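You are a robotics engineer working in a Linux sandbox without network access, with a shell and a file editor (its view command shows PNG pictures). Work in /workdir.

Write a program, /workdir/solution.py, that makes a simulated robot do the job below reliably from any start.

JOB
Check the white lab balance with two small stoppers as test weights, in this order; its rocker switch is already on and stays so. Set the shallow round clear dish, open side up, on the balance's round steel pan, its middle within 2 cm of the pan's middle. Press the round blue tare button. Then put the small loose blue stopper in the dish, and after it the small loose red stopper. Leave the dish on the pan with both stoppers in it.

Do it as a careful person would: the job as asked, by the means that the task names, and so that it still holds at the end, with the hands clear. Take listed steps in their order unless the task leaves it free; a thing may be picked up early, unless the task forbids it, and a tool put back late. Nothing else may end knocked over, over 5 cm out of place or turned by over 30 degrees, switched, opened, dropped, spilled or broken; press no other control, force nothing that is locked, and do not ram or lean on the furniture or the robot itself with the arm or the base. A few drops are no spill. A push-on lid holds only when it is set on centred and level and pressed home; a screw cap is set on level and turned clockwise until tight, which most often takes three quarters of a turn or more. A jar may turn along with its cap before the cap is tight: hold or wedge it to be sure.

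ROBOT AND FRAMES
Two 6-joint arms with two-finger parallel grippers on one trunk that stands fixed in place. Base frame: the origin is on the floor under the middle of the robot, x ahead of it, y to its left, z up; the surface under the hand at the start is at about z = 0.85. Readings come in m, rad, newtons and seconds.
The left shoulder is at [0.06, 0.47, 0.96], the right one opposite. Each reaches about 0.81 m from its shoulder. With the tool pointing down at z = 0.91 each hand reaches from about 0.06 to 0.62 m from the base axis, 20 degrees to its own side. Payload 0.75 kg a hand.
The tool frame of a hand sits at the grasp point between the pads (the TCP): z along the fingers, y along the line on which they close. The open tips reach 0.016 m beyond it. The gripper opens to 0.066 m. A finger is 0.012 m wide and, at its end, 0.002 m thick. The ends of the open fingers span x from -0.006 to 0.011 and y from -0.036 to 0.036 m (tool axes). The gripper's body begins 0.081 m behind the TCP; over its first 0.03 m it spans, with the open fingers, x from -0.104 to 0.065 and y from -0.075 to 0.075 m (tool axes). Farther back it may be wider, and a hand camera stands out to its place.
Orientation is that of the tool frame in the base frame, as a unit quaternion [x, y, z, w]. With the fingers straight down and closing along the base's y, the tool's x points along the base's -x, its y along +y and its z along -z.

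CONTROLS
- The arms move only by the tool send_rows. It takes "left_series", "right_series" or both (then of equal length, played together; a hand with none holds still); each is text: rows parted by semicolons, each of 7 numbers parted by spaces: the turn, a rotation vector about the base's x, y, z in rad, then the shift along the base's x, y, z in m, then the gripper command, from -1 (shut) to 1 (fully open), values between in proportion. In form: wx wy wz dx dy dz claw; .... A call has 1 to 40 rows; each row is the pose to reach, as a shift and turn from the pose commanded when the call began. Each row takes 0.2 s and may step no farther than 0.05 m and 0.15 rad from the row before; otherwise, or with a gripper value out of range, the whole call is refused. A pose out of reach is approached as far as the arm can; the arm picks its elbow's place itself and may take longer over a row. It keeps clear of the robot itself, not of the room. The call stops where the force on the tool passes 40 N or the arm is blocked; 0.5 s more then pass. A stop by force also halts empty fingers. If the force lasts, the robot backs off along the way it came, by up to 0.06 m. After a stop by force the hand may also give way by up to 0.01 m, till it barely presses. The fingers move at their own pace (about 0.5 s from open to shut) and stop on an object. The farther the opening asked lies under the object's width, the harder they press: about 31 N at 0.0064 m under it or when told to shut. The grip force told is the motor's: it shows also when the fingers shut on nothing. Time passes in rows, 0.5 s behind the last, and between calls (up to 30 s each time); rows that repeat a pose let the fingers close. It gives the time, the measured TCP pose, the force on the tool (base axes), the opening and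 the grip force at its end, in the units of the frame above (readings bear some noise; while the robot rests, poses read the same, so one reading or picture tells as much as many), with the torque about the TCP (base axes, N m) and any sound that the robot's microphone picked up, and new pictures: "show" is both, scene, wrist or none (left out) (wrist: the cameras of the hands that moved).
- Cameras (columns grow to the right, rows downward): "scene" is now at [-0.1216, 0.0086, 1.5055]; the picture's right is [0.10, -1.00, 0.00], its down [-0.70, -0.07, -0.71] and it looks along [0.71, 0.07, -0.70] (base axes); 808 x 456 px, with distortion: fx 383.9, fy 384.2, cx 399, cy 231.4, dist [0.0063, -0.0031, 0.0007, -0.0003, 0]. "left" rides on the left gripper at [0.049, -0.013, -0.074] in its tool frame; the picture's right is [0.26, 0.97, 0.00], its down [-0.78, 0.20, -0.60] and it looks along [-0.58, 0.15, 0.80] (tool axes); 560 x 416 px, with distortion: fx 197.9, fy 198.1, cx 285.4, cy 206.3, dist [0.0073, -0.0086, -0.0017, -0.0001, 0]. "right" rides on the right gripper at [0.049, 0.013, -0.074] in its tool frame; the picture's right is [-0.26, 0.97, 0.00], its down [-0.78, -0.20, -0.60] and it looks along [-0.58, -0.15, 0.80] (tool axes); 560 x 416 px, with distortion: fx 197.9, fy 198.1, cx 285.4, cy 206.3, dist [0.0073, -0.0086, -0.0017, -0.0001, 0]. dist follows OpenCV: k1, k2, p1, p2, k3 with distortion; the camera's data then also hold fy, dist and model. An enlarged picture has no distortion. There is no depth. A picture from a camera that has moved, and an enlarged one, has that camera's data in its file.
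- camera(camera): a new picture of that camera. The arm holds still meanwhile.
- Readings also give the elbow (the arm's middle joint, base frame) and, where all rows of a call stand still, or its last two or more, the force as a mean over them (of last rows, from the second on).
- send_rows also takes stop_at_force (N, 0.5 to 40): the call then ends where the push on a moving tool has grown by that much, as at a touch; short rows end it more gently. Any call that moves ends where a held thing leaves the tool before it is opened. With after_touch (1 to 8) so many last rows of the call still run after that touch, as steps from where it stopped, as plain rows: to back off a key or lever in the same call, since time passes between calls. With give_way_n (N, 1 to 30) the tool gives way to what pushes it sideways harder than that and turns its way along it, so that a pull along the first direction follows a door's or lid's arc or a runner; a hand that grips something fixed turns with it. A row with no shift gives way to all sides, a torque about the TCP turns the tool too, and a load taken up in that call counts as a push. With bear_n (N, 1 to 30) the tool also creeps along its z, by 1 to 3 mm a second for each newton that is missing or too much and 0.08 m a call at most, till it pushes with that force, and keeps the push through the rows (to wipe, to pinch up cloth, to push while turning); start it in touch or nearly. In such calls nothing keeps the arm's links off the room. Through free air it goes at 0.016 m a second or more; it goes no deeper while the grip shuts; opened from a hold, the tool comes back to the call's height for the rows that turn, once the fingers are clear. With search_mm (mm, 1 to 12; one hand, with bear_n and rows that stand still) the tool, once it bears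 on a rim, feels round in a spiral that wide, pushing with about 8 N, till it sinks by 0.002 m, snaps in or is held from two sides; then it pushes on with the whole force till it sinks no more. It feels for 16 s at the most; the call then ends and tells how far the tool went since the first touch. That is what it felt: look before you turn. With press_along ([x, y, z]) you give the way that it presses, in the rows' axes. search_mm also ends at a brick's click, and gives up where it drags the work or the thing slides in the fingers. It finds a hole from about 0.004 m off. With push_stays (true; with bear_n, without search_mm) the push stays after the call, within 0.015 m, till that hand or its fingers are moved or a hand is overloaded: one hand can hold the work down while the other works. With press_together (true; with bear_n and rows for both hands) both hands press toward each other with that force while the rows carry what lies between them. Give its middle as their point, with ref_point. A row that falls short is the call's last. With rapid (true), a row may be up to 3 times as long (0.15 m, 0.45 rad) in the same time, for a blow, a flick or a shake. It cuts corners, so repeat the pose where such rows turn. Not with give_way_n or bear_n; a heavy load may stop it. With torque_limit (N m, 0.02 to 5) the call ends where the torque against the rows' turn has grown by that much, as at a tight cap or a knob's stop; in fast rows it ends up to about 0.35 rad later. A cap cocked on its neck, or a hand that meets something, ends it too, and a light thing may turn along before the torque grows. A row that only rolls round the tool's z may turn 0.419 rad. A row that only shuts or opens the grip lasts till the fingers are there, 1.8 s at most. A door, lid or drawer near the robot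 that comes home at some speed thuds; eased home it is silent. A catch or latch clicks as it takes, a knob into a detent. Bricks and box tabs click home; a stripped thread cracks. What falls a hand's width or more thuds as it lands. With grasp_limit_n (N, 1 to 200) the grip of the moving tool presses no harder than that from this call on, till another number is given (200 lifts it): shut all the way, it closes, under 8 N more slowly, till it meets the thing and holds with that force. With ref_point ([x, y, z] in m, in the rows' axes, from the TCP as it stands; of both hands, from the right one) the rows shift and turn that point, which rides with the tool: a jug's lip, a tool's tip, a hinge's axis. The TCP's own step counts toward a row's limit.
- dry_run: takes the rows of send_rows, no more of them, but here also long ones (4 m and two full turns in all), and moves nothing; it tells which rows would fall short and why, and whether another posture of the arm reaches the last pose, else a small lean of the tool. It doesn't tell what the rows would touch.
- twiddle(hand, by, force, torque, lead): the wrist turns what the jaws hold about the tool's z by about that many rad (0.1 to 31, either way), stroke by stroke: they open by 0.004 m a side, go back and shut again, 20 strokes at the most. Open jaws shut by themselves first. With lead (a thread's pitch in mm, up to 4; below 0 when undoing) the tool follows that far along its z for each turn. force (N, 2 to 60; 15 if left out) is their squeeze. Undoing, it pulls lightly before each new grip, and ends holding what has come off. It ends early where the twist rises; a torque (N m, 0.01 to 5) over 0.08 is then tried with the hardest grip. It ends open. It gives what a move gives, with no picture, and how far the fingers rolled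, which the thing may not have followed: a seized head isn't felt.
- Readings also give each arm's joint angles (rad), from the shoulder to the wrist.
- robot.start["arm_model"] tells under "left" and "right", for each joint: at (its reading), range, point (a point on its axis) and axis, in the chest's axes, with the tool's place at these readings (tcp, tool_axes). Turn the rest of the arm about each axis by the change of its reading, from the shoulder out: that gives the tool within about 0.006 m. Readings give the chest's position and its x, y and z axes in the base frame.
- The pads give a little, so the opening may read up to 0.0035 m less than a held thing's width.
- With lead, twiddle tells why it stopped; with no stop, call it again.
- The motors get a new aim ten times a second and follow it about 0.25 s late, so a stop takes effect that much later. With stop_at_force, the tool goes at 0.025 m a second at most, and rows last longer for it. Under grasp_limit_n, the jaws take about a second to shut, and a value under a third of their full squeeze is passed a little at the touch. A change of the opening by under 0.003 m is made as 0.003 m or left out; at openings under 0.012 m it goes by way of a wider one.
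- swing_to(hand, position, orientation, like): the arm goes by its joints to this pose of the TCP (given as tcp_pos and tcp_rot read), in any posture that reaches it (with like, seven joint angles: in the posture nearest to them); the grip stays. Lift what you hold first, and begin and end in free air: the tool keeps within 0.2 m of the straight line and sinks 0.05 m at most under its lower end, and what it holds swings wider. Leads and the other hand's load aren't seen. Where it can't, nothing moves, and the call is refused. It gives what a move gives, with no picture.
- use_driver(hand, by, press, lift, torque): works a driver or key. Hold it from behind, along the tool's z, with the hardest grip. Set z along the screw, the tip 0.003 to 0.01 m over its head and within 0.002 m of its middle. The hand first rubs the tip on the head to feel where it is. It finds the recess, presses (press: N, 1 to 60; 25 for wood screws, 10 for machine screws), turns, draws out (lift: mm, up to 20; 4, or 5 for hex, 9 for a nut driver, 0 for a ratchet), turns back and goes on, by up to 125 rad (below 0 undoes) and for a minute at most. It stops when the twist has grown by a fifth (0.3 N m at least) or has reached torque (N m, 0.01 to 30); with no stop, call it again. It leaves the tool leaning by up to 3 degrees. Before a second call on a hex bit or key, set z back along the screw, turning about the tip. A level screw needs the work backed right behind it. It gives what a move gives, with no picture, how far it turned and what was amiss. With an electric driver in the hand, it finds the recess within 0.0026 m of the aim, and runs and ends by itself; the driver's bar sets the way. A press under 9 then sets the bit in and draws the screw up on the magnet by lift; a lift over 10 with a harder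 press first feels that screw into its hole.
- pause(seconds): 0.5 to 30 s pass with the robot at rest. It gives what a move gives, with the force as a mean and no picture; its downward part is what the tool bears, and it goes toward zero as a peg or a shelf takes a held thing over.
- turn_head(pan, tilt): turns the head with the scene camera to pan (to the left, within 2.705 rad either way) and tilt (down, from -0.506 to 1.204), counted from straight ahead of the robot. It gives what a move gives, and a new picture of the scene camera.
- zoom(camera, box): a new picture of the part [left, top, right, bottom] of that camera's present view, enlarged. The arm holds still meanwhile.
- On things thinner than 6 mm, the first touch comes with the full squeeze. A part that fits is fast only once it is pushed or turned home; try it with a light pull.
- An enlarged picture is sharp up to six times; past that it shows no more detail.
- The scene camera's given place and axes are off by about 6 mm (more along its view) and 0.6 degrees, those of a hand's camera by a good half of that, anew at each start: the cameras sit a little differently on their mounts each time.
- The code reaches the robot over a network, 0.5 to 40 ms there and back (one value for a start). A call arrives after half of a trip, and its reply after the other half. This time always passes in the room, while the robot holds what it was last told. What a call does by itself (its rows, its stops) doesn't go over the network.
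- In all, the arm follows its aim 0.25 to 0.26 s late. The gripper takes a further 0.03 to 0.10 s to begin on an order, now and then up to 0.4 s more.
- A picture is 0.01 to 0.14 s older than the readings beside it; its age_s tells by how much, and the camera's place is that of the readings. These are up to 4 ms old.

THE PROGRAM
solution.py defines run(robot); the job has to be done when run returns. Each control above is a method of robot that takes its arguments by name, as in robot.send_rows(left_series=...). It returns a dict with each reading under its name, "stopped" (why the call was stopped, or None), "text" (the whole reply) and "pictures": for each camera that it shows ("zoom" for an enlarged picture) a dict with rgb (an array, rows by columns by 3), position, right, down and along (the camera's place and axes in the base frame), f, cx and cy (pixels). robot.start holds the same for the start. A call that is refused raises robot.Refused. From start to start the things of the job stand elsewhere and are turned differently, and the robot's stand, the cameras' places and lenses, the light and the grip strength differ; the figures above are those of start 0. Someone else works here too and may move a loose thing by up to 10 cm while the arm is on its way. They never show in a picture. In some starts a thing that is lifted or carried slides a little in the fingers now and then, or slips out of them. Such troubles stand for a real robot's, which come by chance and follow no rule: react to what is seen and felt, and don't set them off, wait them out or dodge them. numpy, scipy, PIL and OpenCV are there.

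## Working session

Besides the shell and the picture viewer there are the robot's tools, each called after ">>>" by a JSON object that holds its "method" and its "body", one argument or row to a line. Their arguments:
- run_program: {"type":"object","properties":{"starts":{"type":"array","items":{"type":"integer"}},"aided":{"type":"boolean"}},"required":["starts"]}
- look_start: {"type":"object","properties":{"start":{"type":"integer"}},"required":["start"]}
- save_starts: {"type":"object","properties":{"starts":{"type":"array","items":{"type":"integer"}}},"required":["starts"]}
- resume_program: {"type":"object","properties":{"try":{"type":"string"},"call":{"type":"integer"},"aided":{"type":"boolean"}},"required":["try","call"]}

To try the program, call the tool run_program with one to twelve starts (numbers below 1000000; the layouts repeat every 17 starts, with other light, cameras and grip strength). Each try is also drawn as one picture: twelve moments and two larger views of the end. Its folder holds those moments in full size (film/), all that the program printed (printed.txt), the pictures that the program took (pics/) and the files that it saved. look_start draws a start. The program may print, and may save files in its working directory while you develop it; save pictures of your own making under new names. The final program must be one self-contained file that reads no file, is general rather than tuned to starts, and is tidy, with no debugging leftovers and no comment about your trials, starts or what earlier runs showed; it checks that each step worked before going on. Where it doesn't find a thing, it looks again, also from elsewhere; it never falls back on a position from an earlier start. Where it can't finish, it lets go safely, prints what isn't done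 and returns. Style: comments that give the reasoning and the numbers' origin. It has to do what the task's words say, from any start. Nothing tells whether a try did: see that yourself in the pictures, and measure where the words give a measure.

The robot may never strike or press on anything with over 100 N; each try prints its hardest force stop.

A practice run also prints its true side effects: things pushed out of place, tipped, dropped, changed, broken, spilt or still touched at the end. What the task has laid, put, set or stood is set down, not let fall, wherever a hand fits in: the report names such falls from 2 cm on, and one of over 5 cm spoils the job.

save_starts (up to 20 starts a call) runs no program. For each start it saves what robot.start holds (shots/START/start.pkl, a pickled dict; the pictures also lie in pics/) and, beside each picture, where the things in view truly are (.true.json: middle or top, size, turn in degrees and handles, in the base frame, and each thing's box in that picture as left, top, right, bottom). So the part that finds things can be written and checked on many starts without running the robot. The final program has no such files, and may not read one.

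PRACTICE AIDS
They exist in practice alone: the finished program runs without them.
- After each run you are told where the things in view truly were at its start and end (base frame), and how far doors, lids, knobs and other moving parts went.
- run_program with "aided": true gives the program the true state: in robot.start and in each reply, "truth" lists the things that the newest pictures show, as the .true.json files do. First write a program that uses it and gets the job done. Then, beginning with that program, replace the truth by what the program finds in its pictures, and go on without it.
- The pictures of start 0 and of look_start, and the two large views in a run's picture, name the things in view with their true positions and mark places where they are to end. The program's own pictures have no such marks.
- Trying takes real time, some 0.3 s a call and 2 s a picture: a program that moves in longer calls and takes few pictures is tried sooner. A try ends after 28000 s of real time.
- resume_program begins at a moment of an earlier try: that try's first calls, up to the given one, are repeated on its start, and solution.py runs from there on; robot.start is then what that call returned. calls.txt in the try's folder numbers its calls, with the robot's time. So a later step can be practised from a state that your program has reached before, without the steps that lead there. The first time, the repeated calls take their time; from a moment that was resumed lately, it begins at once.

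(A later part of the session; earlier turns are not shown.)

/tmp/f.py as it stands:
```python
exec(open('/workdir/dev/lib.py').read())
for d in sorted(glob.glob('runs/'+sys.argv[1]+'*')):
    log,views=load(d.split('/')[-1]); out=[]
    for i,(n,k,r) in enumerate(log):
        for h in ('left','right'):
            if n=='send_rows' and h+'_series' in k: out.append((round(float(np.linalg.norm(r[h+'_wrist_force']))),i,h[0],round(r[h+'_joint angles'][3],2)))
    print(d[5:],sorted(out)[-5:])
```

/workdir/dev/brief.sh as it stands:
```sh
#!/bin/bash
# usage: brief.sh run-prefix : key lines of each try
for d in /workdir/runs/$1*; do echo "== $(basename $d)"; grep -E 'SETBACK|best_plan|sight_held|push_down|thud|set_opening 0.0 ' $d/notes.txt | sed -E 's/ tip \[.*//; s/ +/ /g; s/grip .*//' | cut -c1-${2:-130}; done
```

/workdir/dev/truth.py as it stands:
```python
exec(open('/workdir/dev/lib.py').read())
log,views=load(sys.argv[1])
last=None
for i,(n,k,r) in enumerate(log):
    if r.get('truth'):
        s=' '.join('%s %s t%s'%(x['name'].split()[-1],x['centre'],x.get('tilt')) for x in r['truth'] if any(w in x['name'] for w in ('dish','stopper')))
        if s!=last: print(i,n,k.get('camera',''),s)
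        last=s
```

>>> {"method": "run_program", "body": {
  "starts": [15,16,0,4,5,12],
  "aided": true
}}

```text
start 15: the program ran to its end; ended at 171 s after 127 calls; force stops 0; side effects: none; picture: runs/010_start15/film.png
truly, at the start (base frame, m): petri dish middle [0.279, 0.203, 0.857], turned -146.0 degrees; balance pan top [0.62, 0.26, 0.913], turned -90.0 degrees; balance tare button middle [0.51, 0.226, 0.904], slid to -0.0 (shut 0.0, open 0.002); spare stopper middle [0.45, -0.077, 0.859], turned -86.0 degrees; spare stopper middle [0.297, 0.308, 0.859], turned -85.0 degrees; glass thermometer middle [0.41, -0.005, 0.854], turned 0.0 degrees; hotplate heat dial middle [0.488, 0.035, 0.9], turned to 270.0 degrees (shut 270.0, open 0.0); hotplate stir dial middle [0.488, -0.055, 0.9], turned to 0.0 degrees (shut 0.0, open 180.0); block heater power switch middle [0.478, -0.184, 0.878], turned to -9.0 degrees (shut -9.0, open 9.0); balance power switch middle [0.51, 0.195, 0.903], turned to 9.0 degrees (shut -9.0, open 9.0); block heater timer button middle [0.477, -0.228, 0.878], slid to -0.0 (shut 0.0, open 0.002); lab balance middle [0.585, 0.26, 0.878], turned -90.0 degrees; hotplate middle [0.63, -0.01, 0.9], turned -90.0 degrees; balance pan middle [0.62, 0.26, 0.907], turned -90.0 degrees; block heater middle [0.57, -0.25, 0.91], turned -90.0 degrees
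truly, at the end (base frame, m): petri dish middle [0.629, 0.255, 0.92], turned -125.0 degrees; balance pan top [0.62, 0.26, 0.913], turned -90.0 degrees; balance tare button middle [0.51, 0.226, 0.904], slid to -0.0 (shut 0.0, open 0.002); spare stopper middle [0.645, 0.25, 0.926], turned 17.0 degrees; spare stopper middle [0.617, 0.257, 0.926], turned -75.0 degrees; colorimeter filter dial middle [0.514, -0.516, 0.921], turned to 0.0 degrees (shut 0.0, open 110.0); colorimeter read button middle [0.51, -0.461, 0.912], slid to -0.0 (shut 0.0, open 0.002); colorimeter zero button middle [0.51, -0.423, 0.912], slid to -0.0 (shut 0.0, open 0.002); colorimeter power switch middle [0.479, -0.52, 0.881], turned to -9.0 degrees (shut -9.0, open 9.0); block heater temperature dial middle [0.468, -0.308, 0.883], turned to 0.0 degrees (shut 0.0, open 110.0); vortex mixer mode dial middle [0.478, -0.647, 0.883], turned to 50.0 degrees (shut 0.0, open 100.0); colorimeter lid middle [0.619, -0.435, 0.96], turned to -0.0 degrees (shut 0.0, open 100.0); cream colorimeter middle [0.575, -0.475, 0.88], turned -90.0 degrees; vortex mixer cup middle [0.577, -0.675, 0.951], slid to -0.0 (shut 0.0, open 0.003); vortex mixer speed dial middle [0.478, -0.702, 0.883], turned to 0.0 degrees (shut 0.0, open 140.0); block heater timer button middle [0.477, -0.228, 0.878], slid to -0.0 (shut 0.0, open 0.002)
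truly, parts that move: balance tare button slides from 0 (shut) to 2 (open) mm: -0 at the start, -0 to 2.5 on the way, -0 at the end; hotplate heat dial turns from 270 (shut) to 0 (open) degrees: 270 at the start, 270 to 270 on the way, 270 at the end; hotplate stir dial turns from 0 (shut) to 180 (open) degrees: 0 at the start, 0 to 0 on the way, 0 at the end; block heater power switch turns from -9 (shut) to 9 (open) degrees: -9 at the start, -9 to -9 on the way, -9 at the end; balance power switch turns from -9 (shut) to 9 (open) degrees: 9 at the start, 9 to 9 on the way, 9 at the end; block heater timer button slides from 0 (shut) to 2 (open) mm: -0 at the start, -0 to -0 on the way, -0 at the end; colorimeter filter dial turns from 0 (shut) to 110 (open) degrees: 0 at the start, 0 to 0 on the way, 0 at the end; colorimeter read button slides from 0 (shut) to 2 (open) mm: -0 at the start, -0 to -0 on the way, -0 at the end
Done.

start 16: the program ran to its end; ended at 157 s after 114 calls; force stops 0; side effects: none; picture: runs/010_start16/film.png
truly, at the start (base frame, m): petri dish middle [0.341, 0.146, 0.857], turned -147.0 degrees; balance pan top [0.62, 0.26, 0.913], turned -90.0 degrees; balance tare button middle [0.51, 0.226, 0.904], slid to -0.0 (shut 0.0, open 0.002); spare stopper middle [0.283, -0.147, 0.859], turned 30.0 degrees; spare stopper middle [0.433, 0.202, 0.859], turned 56.0 degrees; glass thermometer middle [0.41, -0.005, 0.854], turned 0.0 degrees; hotplate stir dial middle [0.488, -0.055, 0.9], turned to 0.0 degrees (shut 0.0, open 180.0); hotplate heat dial middle [0.488, 0.035, 0.9], turned to 270.0 degrees (shut 270.0, open 0.0); block heater power switch middle [0.478, -0.184, 0.878], turned to -9.0 degrees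 (shut -9.0, open 9.0); block heater timer button middle [0.477, -0.228, 0.878], slid to -0.0 (shut 0.0, open 0.002); balance power switch middle [0.51, 0.195, 0.903], turned to 9.0 degrees (shut -9.0, open 9.0); block heater temperature dial middle [0.468, -0.308, 0.883], turned to 0.0 degrees (shut 0.0, open 110.0); hotplate middle [0.63, -0.01, 0.9], turned -90.0 degrees; block heater middle [0.57, -0.25, 0.91], turned -90.0 degrees; lab balance middle [0.585, 0.26, 0.878], turned -90.0 degrees; balance pan middle [0.62, 0.26, 0.907], turned -90.0 degrees
truly, at the end (base frame, m): petri dish middle [0.631, 0.256, 0.92], turned -124.0 degrees; balance pan top [0.62, 0.26, 0.913], turned -90.0 degrees; balance tare button middle [0.51, 0.226, 0.904], slid to -0.0 (shut 0.0, open 0.002); spare stopper middle [0.645, 0.251, 0.926], turned 82.0 degrees; spare stopper middle [0.614, 0.259, 0.926], turned 87.0 degrees; colorimeter filter dial middle [0.514, -0.516, 0.921], turned to 0.0 degrees (shut 0.0, open 110.0); colorimeter read button middle [0.51, -0.461, 0.912], slid to -0.0 (shut 0.0, open 0.002); colorimeter zero button middle [0.51, -0.423, 0.912], slid to -0.0 (shut 0.0, open 0.002); colorimeter power switch middle [0.479, -0.52, 0.881], turned to -9.0 degrees (shut -9.0, open 9.0); block heater temperature dial middle [0.468, -0.308, 0.883], turned to 0.0 degrees (shut 0.0, open 110.0); vortex mixer mode dial middle [0.478, -0.647, 0.883], turned to 50.0 degrees (shut 0.0, open 100.0); colorimeter lid middle [0.619, -0.435, 0.96], turned to -0.0 degrees (shut 0.0, open 100.0); cream colorimeter middle [0.575, -0.475, 0.88], turned -90.0 degrees; vortex mixer speed dial middle [0.478, -0.702, 0.883], turned to 0.0 degrees (shut 0.0, open 140.0); vortex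 mixer cup middle [0.577, -0.675, 0.951], slid to -0.0 (shut 0.0, open 0.003); block heater timer button middle [0.477, -0.228, 0.878], slid to -0.0 (shut 0.0, open 0.002)
truly, parts that move: balance tare button slides from 0 (shut) to 2 (open) mm: -0 at the start, -0 to 2.5 on the way, -0 at the end; hotplate stir dial turns from 0 (shut) to 180 (open) degrees: 0 at the start, 0 to 0 on the way, 0 at the end; hotplate heat dial turns from 270 (shut) to 0 (open) degrees: 270 at the start, 270 to 270 on the way, 270 at the end; block heater power switch turns from -9 (shut) to 9 (open) degrees: -9 at the start, -9 to -9 on the way, -9 at the end; block heater timer button slides from 0 (shut) to 2 (open) mm: -0 at the start, -0 to -0 on the way, -0 at the end; balance power switch turns from -9 (shut) to 9 (open) degrees: 9 at the start, 9 to 9 on the way, 9 at the end; block heater temperature dial turns from 0 (shut) to 110 (open) degrees: 0 at the start, 0 to 0 on the way, 0 at the end; colorimeter lid turns from 0 (shut) to 100 (open) degrees: -0 at the start, -0 to -0 on the way, -0 at the end
Setback: the dish is not where it was
Done.

start 0: the program ran to its end; ended at 136 s after 106 calls; force stops 0; side effects: none; picture: runs/010_start0/film.png
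truly, at the start (base frame, m): petri dish middle [0.322, 0.228, 0.857], turned -3.0 degrees; balance pan top [0.62, 0.31, 0.913], turned -90.0 degrees; balance tare button middle [0.51, 0.276, 0.904], slid to -0.0 (shut 0.0, open 0.002); spare stopper middle [0.459, 0.03, 0.859], turned -105.0 degrees; spare stopper middle [0.305, 0.356, 0.859], turned -23.0 degrees; colorimeter filter dial middle [0.514, -0.466, 0.921], turned to 0.0 degrees (shut 0.0, open 110.0); colorimeter power switch middle [0.479, -0.47, 0.881], turned to -9.0 degrees (shut -9.0, open 9.0); colorimeter read button middle [0.51, -0.411, 0.912], slid to -0.0 (shut 0.0, open 0.002); colorimeter zero button middle [0.51, -0.373, 0.912], slid to -0.0 (shut 0.0, open 0.002); vortex mixer mode dial middle [0.478, -0.597, 0.883], turned to 50.0 degrees (shut 0.0, open 100.0); cream colorimeter middle [0.575, -0.425, 0.88], turned -90.0 degrees; vortex mixer speed dial middle [0.478, -0.652, 0.883], turned to 0.0 degrees (shut 0.0, open 140.0); colorimeter lid middle [0.619, -0.385, 0.96], turned to -0.0 degrees (shut 0.0, open 100.0); vortex mixer cup middle [0.577, -0.625, 0.951], slid to -0.0 (shut 0.0, open 0.003); vortex mixer middle [0.565, -0.625, 0.893], turned -90.0 degrees; block heater temperature dial middle [0.468, -0.258, 0.883], turned to 0.0 degrees (shut 0.0, open 110.0)
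truly, at the end (base frame, m): petri dish middle [0.628, 0.309, 0.92], turned 29.0 degrees; balance pan top [0.62, 0.31, 0.913], turned -90.0 degrees; balance tare button middle [0.51, 0.276, 0.904], slid to -0.0 (shut 0.0, open 0.002); spare stopper middle [0.642, 0.306, 0.926], turned -124.0 degrees; spare stopper middle [0.614, 0.308, 0.926], turned -2.0 degrees; colorimeter filter dial middle [0.514, -0.466, 0.921], turned to 0.0 degrees (shut 0.0, open 110.0); colorimeter power switch middle [0.479, -0.47, 0.881], turned to -9.0 degrees (shut -9.0, open 9.0); colorimeter read button middle [0.51, -0.411, 0.912], slid to -0.0 (shut 0.0, open 0.002); colorimeter zero button middle [0.51, -0.373, 0.912], slid to -0.0 (shut 0.0, open 0.002); vortex mixer mode dial middle [0.478, -0.597, 0.883], turned to 50.0 degrees (shut 0.0, open 100.0); vortex mixer speed dial middle [0.478, -0.652, 0.883], turned to 0.0 degrees (shut 0.0, open 140.0); vortex mixer cup middle [0.577, -0.625, 0.951], slid to -0.0 (shut 0.0, open 0.003); colorimeter lid middle [0.619, -0.385, 0.96], turned to -0.0 degrees (shut 0.0, open 100.0); block heater temperature dial middle [0.468, -0.258, 0.883], turned to 0.0 degrees (shut 0.0, open 110.0); cream colorimeter middle [0.575, -0.425, 0.88], turned -90.0 degrees; tube stopper middle [0.522, -0.744, 0.957], turned -90.0 degrees
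truly, parts that move: balance tare button slides from 0 (shut) to 2 (open) mm: -0 at the start, -0 to 2.5 on the way, -0 at the end; colorimeter filter dial turns from 0 (shut) to 110 (open) degrees: 0 at the start, 0 to 0 on the way, 0 at the end; colorimeter power switch turns from -9 (shut) to 9 (open) degrees: -9 at the start, -9 to -9 on the way, -9 at the end; colorimeter read button slides from 0 (shut) to 2 (open) mm: -0 at the start, -0 to -0 on the way, -0 at the end; colorimeter zero button slides from 0 (shut) to 2 (open) mm: -0 at the start, -0 to -0 on the way, -0 at the end; vortex mixer mode dial turns from 0 (shut) to 100 (open) degrees: 50 at the start, 50 to 50 on the way, 50 at the end; vortex mixer speed dial turns from 0 (shut) to 140 (open) degrees: 0 at the start, 0 to 0 on the way, 0 at the end; colorimeter lid turns from 0 (shut) to 100 (open) degrees: -0 at the start, -0 to -0 on the way, -0 at the end
Done.

start 4: the program ran to its end; ended at 157 s after 118 calls; force stops 0; side effects: none; picture: runs/010_start4/film.png
truly, at the start (base frame, m): petri dish middle [0.309, 0.011, 0.857], turned -92.0 degrees; balance pan top [0.62, 0.26, 0.913], turned -90.0 degrees; balance tare button middle [0.51, 0.226, 0.904], slid to -0.0 (shut 0.0, open 0.002); spare stopper middle [0.453, 0.02, 0.859], turned 163.0 degrees; spare stopper middle [0.374, 0.172, 0.859], turned 93.0 degrees; glass thermometer middle [0.41, -0.005, 0.854], turned 0.0 degrees; hotplate stir dial middle [0.488, -0.055, 0.9], turned to 0.0 degrees (shut 0.0, open 180.0); hotplate heat dial middle [0.488, 0.035, 0.9], turned to 270.0 degrees (shut 270.0, open 0.0); balance power switch middle [0.51, 0.195, 0.903], turned to 9.0 degrees (shut -9.0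, open 9.0); lab balance middle [0.585, 0.26, 0.878], turned -90.0 degrees; balance pan middle [0.62, 0.26, 0.907], turned -90.0 degrees; block heater power switch middle [0.478, -0.184, 0.878], turned to -9.0 degrees (shut -9.0, open 9.0); block heater timer button middle [0.477, -0.228, 0.878], slid to -0.0 (shut 0.0, open 0.002); hotplate middle [0.63, -0.01, 0.9], turned -90.0 degrees; block heater temperature dial middle [0.468, -0.308, 0.883], turned to 0.0 degrees (shut 0.0, open 110.0); block heater middle [0.57, -0.25, 0.91], turned -90.0 degrees
truly, at the end (base frame, m): petri dish middle [0.63, 0.254, 0.92], turned -56.0 degrees; balance pan top [0.62, 0.26, 0.913], turned -90.0 degrees; balance tare button middle [0.51, 0.226, 0.904], slid to -0.0 (shut 0.0, open 0.002); spare stopper middle [0.644, 0.249, 0.926], turned 114.0 degrees; spare stopper middle [0.614, 0.256, 0.926], turned 123.0 degrees; colorimeter filter dial middle [0.514, -0.516, 0.921], turned to 0.0 degrees (shut 0.0, open 110.0); colorimeter read button middle [0.51, -0.461, 0.912], slid to -0.0 (shut 0.0, open 0.002); colorimeter zero button middle [0.51, -0.423, 0.912], slid to -0.0 (shut 0.0, open 0.002); colorimeter power switch middle [0.479, -0.52, 0.881], turned to -9.0 degrees (shut -9.0, open 9.0); block heater temperature dial middle [0.468, -0.308, 0.883], turned to 0.0 degrees (shut 0.0, open 110.0); vortex mixer mode dial middle [0.478, -0.647, 0.883], turned to 50.0 degrees (shut 0.0, open 100.0); colorimeter lid middle [0.619, -0.435, 0.96], turned to -0.0 degrees (shut 0.0, open 100.0); cream colorimeter middle [0.575, -0.475, 0.88], turned -90.0 degrees; vortex mixer speed dial middle [0.478, -0.702, 0.883], turned to 0.0 degrees (shut 0.0, open 140.0); vortex mixer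 cup middle [0.577, -0.675, 0.951], slid to -0.0 (shut 0.0, open 0.003); block heater timer button middle [0.477, -0.228, 0.878], slid to -0.0 (shut 0.0, open 0.002)
truly, parts that move: balance tare button slides from 0 (shut) to 2 (open) mm: -0 at the start, -0 to 2.5 on the way, -0 at the end; hotplate stir dial turns from 0 (shut) to 180 (open) degrees: 0 at the start, 0 to 0 on the way, 0 at the end; hotplate heat dial turns from 270 (shut) to 0 (open) degrees: 270 at the start, 270 to 270 on the way, 270 at the end; balance power switch turns from -9 (shut) to 9 (open) degrees: 9 at the start, 9 to 9 on the way, 9 at the end; block heater power switch turns from -9 (shut) to 9 (open) degrees: -9 at the start, -9 to -9 on the way, -9 at the end; block heater timer button slides from 0 (shut) to 2 (open) mm: -0 at the start, -0 to -0 on the way, -0 at the end; block heater temperature dial turns from 0 (shut) to 110 (open) degrees: 0 at the start, 0 to 0 on the way, 0 at the end; vortex mixer mode dial turns from 0 (shut) to 100 (open) degrees: 50 at the start, 50 to 50 on the way, 50 at the end
Setback: the blue stopper is not where it was
Done.

start 5: the program ran to its end; ended at 136 s after 99 calls; force stops 0; side effects: none; picture: runs/010_start5/film.png
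truly, at the start (base frame, m): petri dish middle [0.304, 0.208, 0.857], turned 37.0 degrees; balance pan top [0.62, 0.26, 0.913], turned -90.0 degrees; balance tare button middle [0.51, 0.226, 0.904], slid to -0.0 (shut 0.0, open 0.002); spare stopper middle [0.305, -0.041, 0.859], turned 165.0 degrees; spare stopper middle [0.325, 0.09, 0.859], turned -77.0 degrees; glass thermometer middle [0.41, -0.005, 0.854], turned 0.0 degrees; hotplate stir dial middle [0.488, -0.055, 0.9], turned to 0.0 degrees (shut 0.0, open 180.0); hotplate heat dial middle [0.488, 0.035, 0.9], turned to 270.0 degrees (shut 270.0, open 0.0); block heater power switch middle [0.477, -0.184, 0.878], turned to -9.0 degrees (shut -9.0, open 9.0); balance power switch middle [0.51, 0.195, 0.903], turned to 9.0 degrees (shut -9.0, open 9.0); block heater timer button middle [0.477, -0.228, 0.878], slid to -0.0 (shut 0.0, open 0.002); block heater temperature dial middle [0.468, -0.308, 0.883], turned to 0.0 degrees (shut 0.0, open 110.0); hotplate middle [0.63, -0.01, 0.9], turned -90.0 degrees; lab balance middle [0.585, 0.26, 0.878], turned -90.0 degrees; balance pan middle [0.62, 0.26, 0.907], turned -90.0 degrees; block heater middle [0.57, -0.25, 0.91], turned -90.0 degrees
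truly, at the end (base frame, m): petri dish middle [0.628, 0.258, 0.92], turned 54.0 degrees; balance pan top [0.621, 0.26, 0.913], turned -90.0 degrees; balance tare button middle [0.51, 0.226, 0.904], slid to -0.0 (shut 0.0, open 0.002); spare stopper middle [0.644, 0.251, 0.926], turned -154.0 degrees; spare stopper middle [0.616, 0.256, 0.926], turned -35.0 degrees; colorimeter filter dial middle [0.514, -0.516, 0.921], turned to 0.0 degrees (shut 0.0, open 110.0); colorimeter read button middle [0.51, -0.461, 0.912], slid to -0.0 (shut 0.0, open 0.002); colorimeter zero button middle [0.51, -0.423, 0.912], slid to -0.0 (shut 0.0, open 0.002); colorimeter power switch middle [0.478, -0.52, 0.881], turned to -9.0 degrees (shut -9.0, open 9.0); block heater temperature dial middle [0.468, -0.308, 0.883], turned to 0.0 degrees (shut 0.0, open 110.0); vortex mixer mode dial middle [0.477, -0.648, 0.883], turned to 50.0 degrees (shut 0.0, open 100.0); colorimeter lid middle [0.619, -0.435, 0.96], turned to -0.0 degrees (shut 0.0, open 100.0); cream colorimeter middle [0.575, -0.475, 0.88], turned -90.0 degrees; vortex mixer speed dial middle [0.477, -0.703, 0.883], turned to 0.0 degrees (shut 0.0, open 140.0); vortex mixer cup middle [0.577, -0.675, 0.951], slid to -0.0 (shut 0.0, open 0.003); block heater timer button middle [0.477, -0.228, 0.878], slid to -0.0 (shut 0.0, open 0.002)
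truly, parts that move: balance tare button slides from 0 (shut) to 2 (open) mm: -0 at the start, -0 to 2.5 on the way, -0 at the end; hotplate stir dial turns from 0 (shut) to 180 (open) degrees: 0 at the start, 0 to 0 on the way, 0 at the end; hotplate heat dial turns from 270 (shut) to 0 (open) degrees: 270 at the start, 270 to 270 on the way, 270 at the end; block heater power switch turns from -9 (shut) to 9 (open) degrees: -9 at the start, -9 to -9 on the way, -9 at the end; balance power switch turns from -9 (shut) to 9 (open) degrees: 9 at the start, 9 to 9 on the way, 9 at the end; block heater timer button slides from 0 (shut) to 2 (open) mm: -0 at the start, -0 to -0 on the way, -0 at the end; block heater temperature dial turns from 0 (shut) to 110 (open) degrees: 0 at the start, 0 to 0 on the way, 0 at the end; colorimeter lid turns from 0 (shut) to 100 (open) degrees: -0 at the start, -0 to -0 on the way, -0 at the end
Done.

start 12: the program ran to its end; ended at 143 s after 104 calls; force stops 0; side effects: none; picture: runs/010_start12/film.png
truly, at the start (base frame, m): petri dish middle [0.3, 0.129, 0.857], turned -118.0 degrees; balance pan top [0.62, 0.26, 0.913], turned -90.0 degrees; balance tare button middle [0.51, 0.226, 0.904], slid to -0.0 (shut 0.0, open 0.002); spare stopper middle [0.291, -0.114, 0.859], turned 36.0 degrees; spare stopper middle [0.439, 0.234, 0.859], turned -164.0 degrees; glass thermometer middle [0.41, -0.005, 0.854], turned 0.0 degrees; hotplate stir dial middle [0.488, -0.055, 0.9], turned to 0.0 degrees (shut 0.0, open 180.0); hotplate heat dial middle [0.488, 0.035, 0.9], turned to 270.0 degrees (shut 270.0, open 0.0); block heater power switch middle [0.478, -0.184, 0.878], turned to -9.0 degrees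 (shut -9.0, open 9.0); balance power switch middle [0.51, 0.195, 0.903], turned to 9.0 degrees (shut -9.0, open 9.0); block heater temperature dial middle [0.468, -0.308, 0.883], turned to 0.0 degrees (shut 0.0, open 110.0); hotplate middle [0.63, -0.01, 0.9], turned -90.0 degrees; lab balance middle [0.585, 0.26, 0.878], turned -90.0 degrees; balance pan middle [0.62, 0.26, 0.907], turned -90.0 degrees; block heater middle [0.57, -0.25, 0.91], turned -90.0 degrees
truly, at the end (base frame, m): petri dish middle [0.627, 0.256, 0.92], turned -94.0 degrees; balance pan top [0.62, 0.26, 0.913], turned -90.0 degrees; balance tare button middle [0.51, 0.226, 0.904], slid to -0.0 (shut 0.0, open 0.002); spare stopper middle [0.639, 0.251, 0.926], turned 86.0 degrees; spare stopper middle [0.61, 0.257, 0.926], turned -153.0 degrees; colorimeter filter dial middle [0.514, -0.516, 0.921], turned to 0.0 degrees (shut 0.0, open 110.0); colorimeter read button middle [0.51, -0.461, 0.912], slid to -0.0 (shut 0.0, open 0.002); colorimeter zero button middle [0.51, -0.423, 0.912], slid to -0.0 (shut 0.0, open 0.002); colorimeter power switch middle [0.479, -0.52, 0.881], turned to -9.0 degrees (shut -9.0, open 9.0); block heater temperature dial middle [0.468, -0.308, 0.883], turned to 0.0 degrees (shut 0.0, open 110.0); vortex mixer mode dial middle [0.478, -0.647, 0.883], turned to 50.0 degrees (shut 0.0, open 100.0); colorimeter lid middle [0.619, -0.435, 0.96], turned to -0.0 degrees (shut 0.0, open 100.0); cream colorimeter middle [0.575, -0.475, 0.88], turned -90.0 degrees; vortex mixer speed dial middle [0.478, -0.702, 0.883], turned to 0.0 degrees (shut 0.0, open 140.0); vortex mixer cup middle [0.577, -0.675, 0.951], slid to -0.0 (shut 0.0, open 0.003); vortex mixer middle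 [0.565, -0.675, 0.893], turned -90.0 degrees
truly, parts that move: balance tare button slides from 0 (shut) to 2 (open) mm: -0 at the start, -0 to 2.5 on the way, -0 at the end; hotplate stir dial turns from 0 (shut) to 180 (open) degrees: 0 at the start, 0 to 0 on the way, 0 at the end; hotplate heat dial turns from 270 (shut) to 0 (open) degrees: 270 at the start, 270 to 270 on the way, 270 at the end; block heater power switch turns from -9 (shut) to 9 (open) degrees: -9 at the start, -9 to -9 on the way, -9 at the end; balance power switch turns from -9 (shut) to 9 (open) degrees: 9 at the start, 9 to 9 on the way, 9 at the end; block heater temperature dial turns from 0 (shut) to 110 (open) degrees: 0 at the start, 0 to 0 on the way, 0 at the end; colorimeter power switch turns from -9 (shut) to 9 (open) degrees: -9 at the start, -9 to -9 on the way, -9 at the end; vortex mixer mode dial turns from 0 (shut) to 100 (open) degrees: 50 at the start, 50 to 50 on the way, 50 at the end
Done.
```

```bash
cd /workdir && dev/brief.sh 010 110; for s in 15 16 4; do echo == $s; python dev/truth.py 010_start$s | cut -c1-170 | tail -22; done; python /tmp/f.py 010
```

```text
== 010_start0
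[7 4s] best_plan left gap 0.03 heading -50 lean 25 margin 0.07
[19 22s] set_opening 0.0 w 0.0018 
[21 23s] sight_held_dish [ 2.6 38.8 11.8] was [ 3.3 41.7 11.5] n [-0.43 0.002 -0.903] was [-0.43 0.002 -0.903]
[25 30s] sight_held_dish [ 1.5 39.7 12.3] was [ 2.6 38.8 11.8] n [-0.43 0.002 -0.903] was [-0.43 0.002 -0.903]
[28 34s] push_down held back 5.3 Fz 16.8 
[44 55s] push_down held back 10.8 Fz 23.2 click
[51 62s] best_plan left gap 0.006 heading 0 lean 30 margin 0.26
[51 62s] best_plan right gap 0.002 heading 10 lean 35 margin 0.19
[64 80s] set_opening 0.0 w 0.0129 
[66 82s] best_plan left gap 0.016 heading -20 lean 30 margin 0.41
[74 96s] push_down held back 3.6 Fz 9.2 
[82 105s] best_plan left gap 0.05 heading -30 lean 25 margin 0.08
[91 116s] set_opening 0.0 w 0.0126 
[92 118s] best_plan left gap 0.016 heading -10 lean 30 margin 0.45
[99 128s] push_down held back 0.8 Fz 10.5 
== 010_start12
[7 7s] best_plan left gap 0.05 heading -50 lean 25 margin 0.13
[19 24s] set_opening 0.0 w 0.0016 
[21 26s] sight_held_dish [ 3.5 -40.2 8.6] was [ 1.2 -43.2 9.7] n [-0.426 0.003 -0.905] was [-0.426 0.003 -0.90
[25 33s] sight_held_dish [ 2.1 -39.7 3.8] was [ 3.5 -40.2 8.6] n [-0.306 -0.047 -0.951] was [-0.426 0.003 -0.9
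[28 37s] push_down held back 8.2 Fz 20.1 
[45 60s] push_down held back 9.1 Fz 23.2 click
[52 68s] best_plan left gap 0.03 heading -70 lean 30 margin 0.35
[62 83s] set_opening 0.0 w 0.0127 
[64 86s] best_plan left gap 0.016 heading -20 lean 35 margin 0.38
[71 100s] push_down held back 2.9 Fz 9.7 
[79 109s] best_plan left gap 0.016 heading -30 lean 30 margin 0.03
[87 121s] set_opening 0.0 w 0.0127 
[89 124s] best_plan left gap 0.012 heading -20 lean 30 margin 0.47
[97 134s] push_down held back 1.6 Fz 14.1 
== 010_start15
[7 7s] best_plan left gap 0.03 heading -40 lean 25 margin 0.06
[19 24s] set_opening 0.0 w 0.0015 
[21 26s] sight_held_dish [ 1.7 -40.2 10.1] was [ 2.5 -45.1 9.7] n [-0.434 0.007 -0.901] was [-0.434 0.007 -0.9
[25 32s] sight_held_dish [ 3.3 -39.1 9.3] was [ 1.7 -40.2 10.1] n [-0.434 0.007 -0.901] was [-0.434 0.007 -0.9
[28 36s] push_down held back 2.4 Fz 14.4 
[45 57s] push_down held back 10.0 Fz 21.5 click
[52 65s] best_plan left gap -0.007380952380952381 heading -40 lean 35 margin 0.08
[52 65s] best_plan right gap 0.016 heading 0 lean 30 margin 0.55
[64 81s] set_opening 0.0 w 0.013 
[66 84s] best_plan right gap 0.05 heading 60 lean 30 margin 0.29
[71 92s] push_down held back 4.4 Fz 9.1 
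[79 103s] best_plan left gap 0.05 heading -60 lean 30 margin 0.13
[86 114s] set_opening 0.0 w 0.0127 
[87 116s] best_plan left gap 0.012 heading -20 lean 30 margin 0.25
[94 128s] push_down held back 1.8 Fz 13.3 
[102 137s] best_plan left gap 0.05 heading -30 lean 25 margin 0.10
[112 150s] set_opening 0.0 w 0.013 
[113 152s] best_plan left gap 0.016 heading -20 lean 30 margin 0.41
[120 162s] push_down held back 0.3 Fz 15.5 
== 010_start16
[7 7s] best_plan left gap 0.03 heading -40 lean 30 margin 0.01
[17 21s] sight_dish SETBACK the dish is not where it was
[17 21s] close_in SETBACK the dish is not where it was
[17 21s] place_dish SETBACK the dish is not where it was
[23 27s] best_plan left gap 0.03 heading -50 lean 30 margin 0.08
[30 38s] set_opening 0.0 w 0.0024 
[32 40s] sight_held_dish [ 6.2 -40.5 8.2] was [ 2. -43.1 10.7] n [-0.507 0.005 -0.862] was [-0.507 0.005 -0.86
[36 47s] sight_held_dish [ 6.7 -40.5 8. ] was [ 6.2 -40.5 8.2] n [-0.507 0.005 -0.862] was [-0.507 0.005 -0.86
[39 51s] push_down held back 4.0 Fz 14.6 
[56 73s] push_down held back 10.1 Fz 20.5 click
[63 80s] best_plan left gap 0.016 heading -70 lean 30 margin 0.07
[74 97s] set_opening 0.0 w 0.0124 
[75 99s] best_plan left gap 0.016 heading -20 lean 35 margin 0.38
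[82 113s] push_down held back 3.3 Fz 12.1 
[90 122s] best_plan left gap 0.016 heading -40 lean 30 margin 0.07
[98 134s] set_opening 0.0 w 0.0128 
[99 136s] best_plan left gap 0.016 heading -20 lean 30 margin 0.42
[107 148s] push_down held back 0.6 Fz 12.5 
== 010_start4
[7 7s] best_plan left gap 0.03 heading -60 lean 30 margin 0.15
[19 24s] set_opening 0.0 w 0.0037 
[21 26s] sight_held_dish [ 3.7 -40.2 9.5] was [ 2.1 -42.5 10.4] n [-0.514 0.003 -0.858] was [-0.514 0.003 -0.8
[25 33s] sight_held_dish [ 4.7 -40. 8.8] was [ 3.7 -40.2 9.5] n [-0.514 0.003 -0.858] was [-0.514 0.003 -0.858
[28 37s] push_down held back 2.7 Fz 10.9 
[47 61s] push_down held back 8.7 Fz 19.5 click
[54 68s] best_plan left gap 0.012 heading 0 lean 30 margin 0.24
[60 78s] sight_stopper SETBACK the blue stopper is not where it was
[60 78s] close_in SETBACK the blue stopper is not where it was
[60 78s] load SETBACK the blue stopper is not where it was
[66 86s] best_plan left gap 0.008 heading 20 lean 25 margin 0.48
[66 86s] best_plan right gap 0.008 heading 40 lean 35 margin 0.24
[77 101s] set_opening 0.0 w 0.0129 
[78 103s] best_plan left gap 0.016 heading -20 lean 30 margin 0.33
[85 114s] push_down held back 2.1 Fz 12.4 
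[93 123s] best_plan left gap 0.05 heading -50 lean 25 margin 0.11
[103 136s] set_opening 0.0 w 0.0129 
[104 138s] best_plan left gap 0.016 heading -20 lean 30 margin 0.41
[111 148s] push_down held back 0.8 Fz 13.7 
== 010_start5
[7 7s] best_plan left gap 0.05 heading -40 lean 25 margin 0.07
[20 25s] set_opening 0.0 w 0.0017 
[22 27s] sight_held_dish [ 1.3 -40. 10. ] was [ -0.1 -43.1 10.7] n [-0.419 0.003 -0.908] was [-0.419 0.003 -0.
[26 33s] sight_held_dish [ 1.5 -40.1 10. ] was [ 1.3 -40. 10. ] n [-0.419 0.003 -0.908] was [-0.419 0.003 -0.9
[29 37s] push_down held back 6.4 Fz 17.7 
[47 60s] push_down held back 9.9 Fz 23.2 click
[54 67s] best_plan left gap 0.03 heading -70 lean 30 margin 0.29
[61 79s] set_opening 0.0 w 0.0128 
[62 81s] best_plan left gap 0.012 heading -20 lean 30 margin 0.26
[69 94s] push_down held back 3.7 Fz 12.4 
[77 102s] best_plan left gap 0.05 heading -60 lean 30 margin 0.09
[84 114s] set_opening 0.0 w 0.0127 
[85 116s] best_plan left gap 0.016 heading -20 lean 30 margin 0.45
[92 127s] push_down held back 3.6 Fz 14.4 
== 15
67 send_rows  dish [0.623, 0.257, 0.92] t0 stopper [0.316, 0.051, 0.895] t2 stopper [0.297, 0.308, 0.859] t0
68 send_rows  dish [0.623, 0.257, 0.92] t0 stopper [0.316, 0.051, 0.871] t2 stopper [0.297, 0.308, 0.859] t0
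69 send_rows  dish [0.623, 0.257, 0.92] t0 stopper [0.316, 0.052, 0.86] t1 stopper [0.297, 0.308, 0.859] t0
71 send_rows  dish [0.623, 0.257, 0.92] t0 stopper [0.316, 0.052, 0.859] t0 stopper [0.297, 0.308, 0.859] t0
85 send_rows  dish [0.623, 0.257, 0.92] t0 stopper [0.316, 0.052, 0.86] t0 stopper [0.297, 0.308, 0.859] t0
86 send_rows  dish [0.623, 0.257, 0.92] t0 stopper [0.308, 0.07, 0.893] t0 stopper [0.297, 0.308, 0.859] t0
87 send_rows  dish [0.623, 0.257, 0.92] t0 stopper [0.412, 0.249, 0.896] t1 stopper [0.297, 0.308, 0.859] t0
88 send_rows  dish [0.623, 0.257, 0.92] t0 stopper [0.415, 0.252, 0.968] t0 stopper [0.297, 0.308, 0.859] t0
89 send_rows  dish [0.623, 0.257, 0.92] t0 stopper [0.642, 0.25, 0.962] t1 stopper [0.297, 0.308, 0.859] t0
91 send_rows  dish [0.623, 0.257, 0.92] t0 stopper [0.64, 0.251, 0.938] t0 stopper [0.297, 0.308, 0.859] t0
92 send_rows  dish [0.625, 0.256, 0.92] t0 stopper [0.642, 0.252, 0.926] t0 stopper [0.297, 0.308, 0.859] t0
93 send_rows  dish [0.626, 0.256, 0.92] t0 stopper [0.642, 0.251, 0.926] t1 stopper [0.297, 0.308, 0.859] t0
94 send_rows  dish [0.626, 0.256, 0.92] t0 stopper [0.642, 0.251, 0.926] t0 stopper [0.297, 0.308, 0.859] t0
111 send_rows  dish [0.626, 0.256, 0.92] t0 stopper [0.642, 0.251, 0.926] t0 stopper [0.298, 0.308, 0.861] t2
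112 send_rows  dish [0.626, 0.256, 0.92] t0 stopper [0.642, 0.251, 0.926] t0 stopper [0.282, 0.315, 0.895] t1
113 send_rows  dish [0.626, 0.256, 0.92] t0 stopper [0.642, 0.251, 0.926] t0 stopper [0.41, 0.26, 0.89] t4
114 send_rows  dish [0.626, 0.256, 0.92] t0 stopper [0.642, 0.251, 0.926] t0 stopper [0.413, 0.26, 0.957] t4
115 send_rows  dish [0.626, 0.256, 0.92] t0 stopper [0.642, 0.251, 0.926] t0 stopper [0.614, 0.259, 0.96] t4
117 send_rows  dish [0.626, 0.256, 0.92] t0 stopper [0.642, 0.251, 0.926] t0 stopper [0.613, 0.259, 0.939] t5
118 send_rows  dish [0.628, 0.255, 0.92] t0 stopper [0.645, 0.25, 0.926] t0 stopper [0.615, 0.257, 0.926] t6
119 send_rows  dish [0.629, 0.255, 0.92] t0 stopper [0.645, 0.25, 0.926] t0 stopper [0.615, 0.257, 0.927] t6
120 send_rows  dish [0.629, 0.255, 0.92] t0 stopper [0.645, 0.25, 0.926] t0 stopper [0.617, 0.257, 0.926] t0
== 16
38 send_rows  dish [0.625, 0.26, 0.921] t2 stopper [0.283, -0.147, 0.859] t0 stopper [0.433, 0.202, 0.859] t0
39 send_rows  dish [0.625, 0.26, 0.92] t0 stopper [0.283, -0.147, 0.859] t0 stopper [0.433, 0.202, 0.859] t0
73 send_rows  dish [0.625, 0.26, 0.92] t0 stopper [0.283, -0.147, 0.86] t0 stopper [0.433, 0.202, 0.859] t0
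74 send_rows  dish [0.625, 0.26, 0.92] t0 stopper [0.277, -0.129, 0.895] t0 stopper [0.433, 0.202, 0.859] t0
75 send_rows  dish [0.625, 0.26, 0.92] t0 stopper [0.413, 0.254, 0.908] t6 stopper [0.433, 0.202, 0.859] t0
76 send_rows  dish [0.625, 0.26, 0.92] t0 stopper [0.416, 0.254, 0.98] t7 stopper [0.433, 0.202, 0.859] t0
77 send_rows  dish [0.625, 0.26, 0.92] t0 stopper [0.644, 0.255, 0.974] t6 stopper [0.433, 0.202, 0.859] t0
79 send_rows  dish [0.625, 0.26, 0.92] t0 stopper [0.639, 0.254, 0.943] t6 stopper [0.433, 0.202, 0.859] t0
80 send_rows  dish [0.627, 0.258, 0.92] t0 stopper [0.64, 0.253, 0.927] t7 stopper [0.433, 0.202, 0.859] t0
81 send_rows  dish [0.628, 0.258, 0.92] t0 stopper [0.641, 0.253, 0.927] t7 stopper [0.433, 0.202, 0.859] t0
82 send_rows  dish [0.628, 0.258, 0.92] t0 stopper [0.642, 0.252, 0.926] t0 stopper [0.433, 0.202, 0.859] t0
97 send_rows  dish [0.628, 0.258, 0.92] t0 stopper [0.642, 0.252, 0.926] t0 stopper [0.434, 0.203, 0.86] t0
98 send_rows  dish [0.628, 0.258, 0.92] t0 stopper [0.642, 0.252, 0.926] t0 stopper [0.417, 0.216, 0.893] t0
99 send_rows  dish [0.628, 0.258, 0.92] t0 stopper [0.642, 0.252, 0.926] t0 stopper [0.412, 0.216, 0.894] t0
100 send_rows  dish [0.628, 0.258, 0.92] t0 stopper [0.642, 0.252, 0.926] t0 stopper [0.412, 0.263, 0.894] t1
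101 send_rows  dish [0.628, 0.258, 0.92] t0 stopper [0.642, 0.252, 0.926] t0 stopper [0.413, 0.262, 0.966] t1
102 send_rows  dish [0.628, 0.258, 0.92] t0 stopper [0.642, 0.252, 0.926] t0 stopper [0.616, 0.263, 0.96] t1
103 zoom left dish [0.628, 0.258, 0.92] t0 stopper [0.642, 0.252, 0.926] t0 stopper [0.616, 0.263, 0.959] t1
104 send_rows  dish [0.628, 0.258, 0.92] t0 stopper [0.642, 0.252, 0.926] t0 stopper [0.612, 0.261, 0.939] t0
105 send_rows  dish [0.631, 0.257, 0.92] t0 stopper [0.645, 0.251, 0.926] t0 stopper [0.614, 0.26, 0.926] t0
106 send_rows  dish [0.631, 0.256, 0.92] t0 stopper [0.645, 0.251, 0.926] t0 stopper [0.614, 0.26, 0.926] t0
107 send_rows  dish [0.631, 0.256, 0.92] t0 stopper [0.645, 0.251, 0.926] t0 stopper [0.614, 0.259, 0.926] t0
== 4
25 send_rows  dish [0.621, 0.259, 0.93] t0 stopper [0.453, 0.02, 0.859] t0 stopper [0.374, 0.172, 0.859] t0
26 send_rows  dish [0.624, 0.257, 0.92] t1 stopper [0.453, 0.02, 0.859] t0 stopper [0.374, 0.172, 0.859] t0
27 send_rows  dish [0.624, 0.257, 0.921] t1 stopper [0.453, 0.02, 0.859] t0 stopper [0.374, 0.172, 0.859] t0
28 send_rows  dish [0.624, 0.257, 0.92] t0 stopper [0.453, 0.02, 0.859] t0 stopper [0.374, 0.172, 0.859] t0
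57 send_rows  dish [0.624, 0.257, 0.92] t0 stopper [0.425, 0.089, 0.859] t0 stopper [0.374, 0.172, 0.859] t0
76 send_rows  dish [0.624, 0.257, 0.92] t0 stopper [0.426, 0.089, 0.86] t0 stopper [0.374, 0.172, 0.859] t0
77 send_rows  dish [0.624, 0.257, 0.92] t0 stopper [0.409, 0.082, 0.893] t0 stopper [0.374, 0.172, 0.859] t0
78 send_rows  dish [0.624, 0.257, 0.92] t0 stopper [0.409, 0.245, 0.899] t5 stopper [0.374, 0.172, 0.859] t0
79 send_rows  dish [0.624, 0.257, 0.92] t0 stopper [0.415, 0.247, 0.971] t6 stopper [0.374, 0.172, 0.859] t0
80 send_rows  dish [0.624, 0.257, 0.92] t0 stopper [0.643, 0.25, 0.966] t6 stopper [0.374, 0.172, 0.859] t0
82 send_rows  dish [0.624, 0.257, 0.92] t0 stopper [0.637, 0.252, 0.935] t5 stopper [0.374, 0.172, 0.859] t0
83 send_rows  dish [0.627, 0.255, 0.92] t0 stopper [0.64, 0.251, 0.927] t6 stopper [0.374, 0.172, 0.859] t0
85 send_rows  dish [0.627, 0.255, 0.92] t0 stopper [0.642, 0.251, 0.926] t0 stopper [0.374, 0.172, 0.859] t0
102 send_rows  dish [0.627, 0.255, 0.92] t0 stopper [0.642, 0.251, 0.926] t0 stopper [0.374, 0.172, 0.86] t0
103 send_rows  dish [0.627, 0.255, 0.92] t0 stopper [0.642, 0.251, 0.926] t0 stopper [0.36, 0.187, 0.892] t1
104 send_rows  dish [0.627, 0.255, 0.92] t0 stopper [0.642, 0.251, 0.926] t0 stopper [0.411, 0.256, 0.891] t5
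105 send_rows  dish [0.627, 0.255, 0.92] t0 stopper [0.642, 0.251, 0.926] t0 stopper [0.413, 0.256, 0.963] t5
106 send_rows  dish [0.627, 0.255, 0.92] t0 stopper [0.642, 0.251, 0.926] t0 stopper [0.615, 0.259, 0.959] t4
108 send_rows  dish [0.627, 0.255, 0.92] t0 stopper [0.642, 0.251, 0.926] t0 stopper [0.611, 0.258, 0.933] t4
109 send_rows  dish [0.629, 0.254, 0.92] t0 stopper [0.644, 0.249, 0.926] t0 stopper [0.613, 0.256, 0.926] t5
110 send_rows  dish [0.63, 0.254, 0.92] t0 stopper [0.644, 0.249, 0.926] t0 stopper [0.613, 0.256, 0.927] t5
111 send_rows  dish [0.63, 0.254, 0.92] t0 stopper [0.644, 0.249, 0.926] t0 stopper [0.614, 0.256, 0.926] t0
010_start0 [(22, 69, 'l', 1.17), (23, 42, 'l', 1.68), (23, 66, 'l', 1.24), (24, 65, 'l', 1.16), (26, 51, 'l', 0.91)]
010_start12 [(22, 23, 'l', 1.11), (22, 25, 'l', 0.96), (22, 62, 'l', 1.28), (23, 43, 'l', 1.59), (25, 26, 'l', 0.99)]
010_start15 [(23, 91, 'l', 1.07), (24, 115, 'l', 1.18), (25, 23, 'l', 1.09), (26, 96, 'l', 1.04), (28, 89, 'l', 0.99)]
010_start16 [(27, 68, 'l', 1.0), (27, 70, 'l', 0.92), (29, 64, 'l', 0.91), (29, 74, 'l', 1.01), (30, 71, 'l', 0.93)]
010_start4 [(21, 113, 'l', 1.29), (22, 30, 'l', 1.25), (22, 80, 'l', 1.09), (24, 87, 'l', 1.12), (27, 54, 'l', 0.88)]
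010_start5 [(24, 24, 'l', 1.08), (24, 27, 'l', 1.16), (25, 66, 'l', 1.09), (26, 71, 'l', 1.06), (27, 64, 'l', 1.0)]
```

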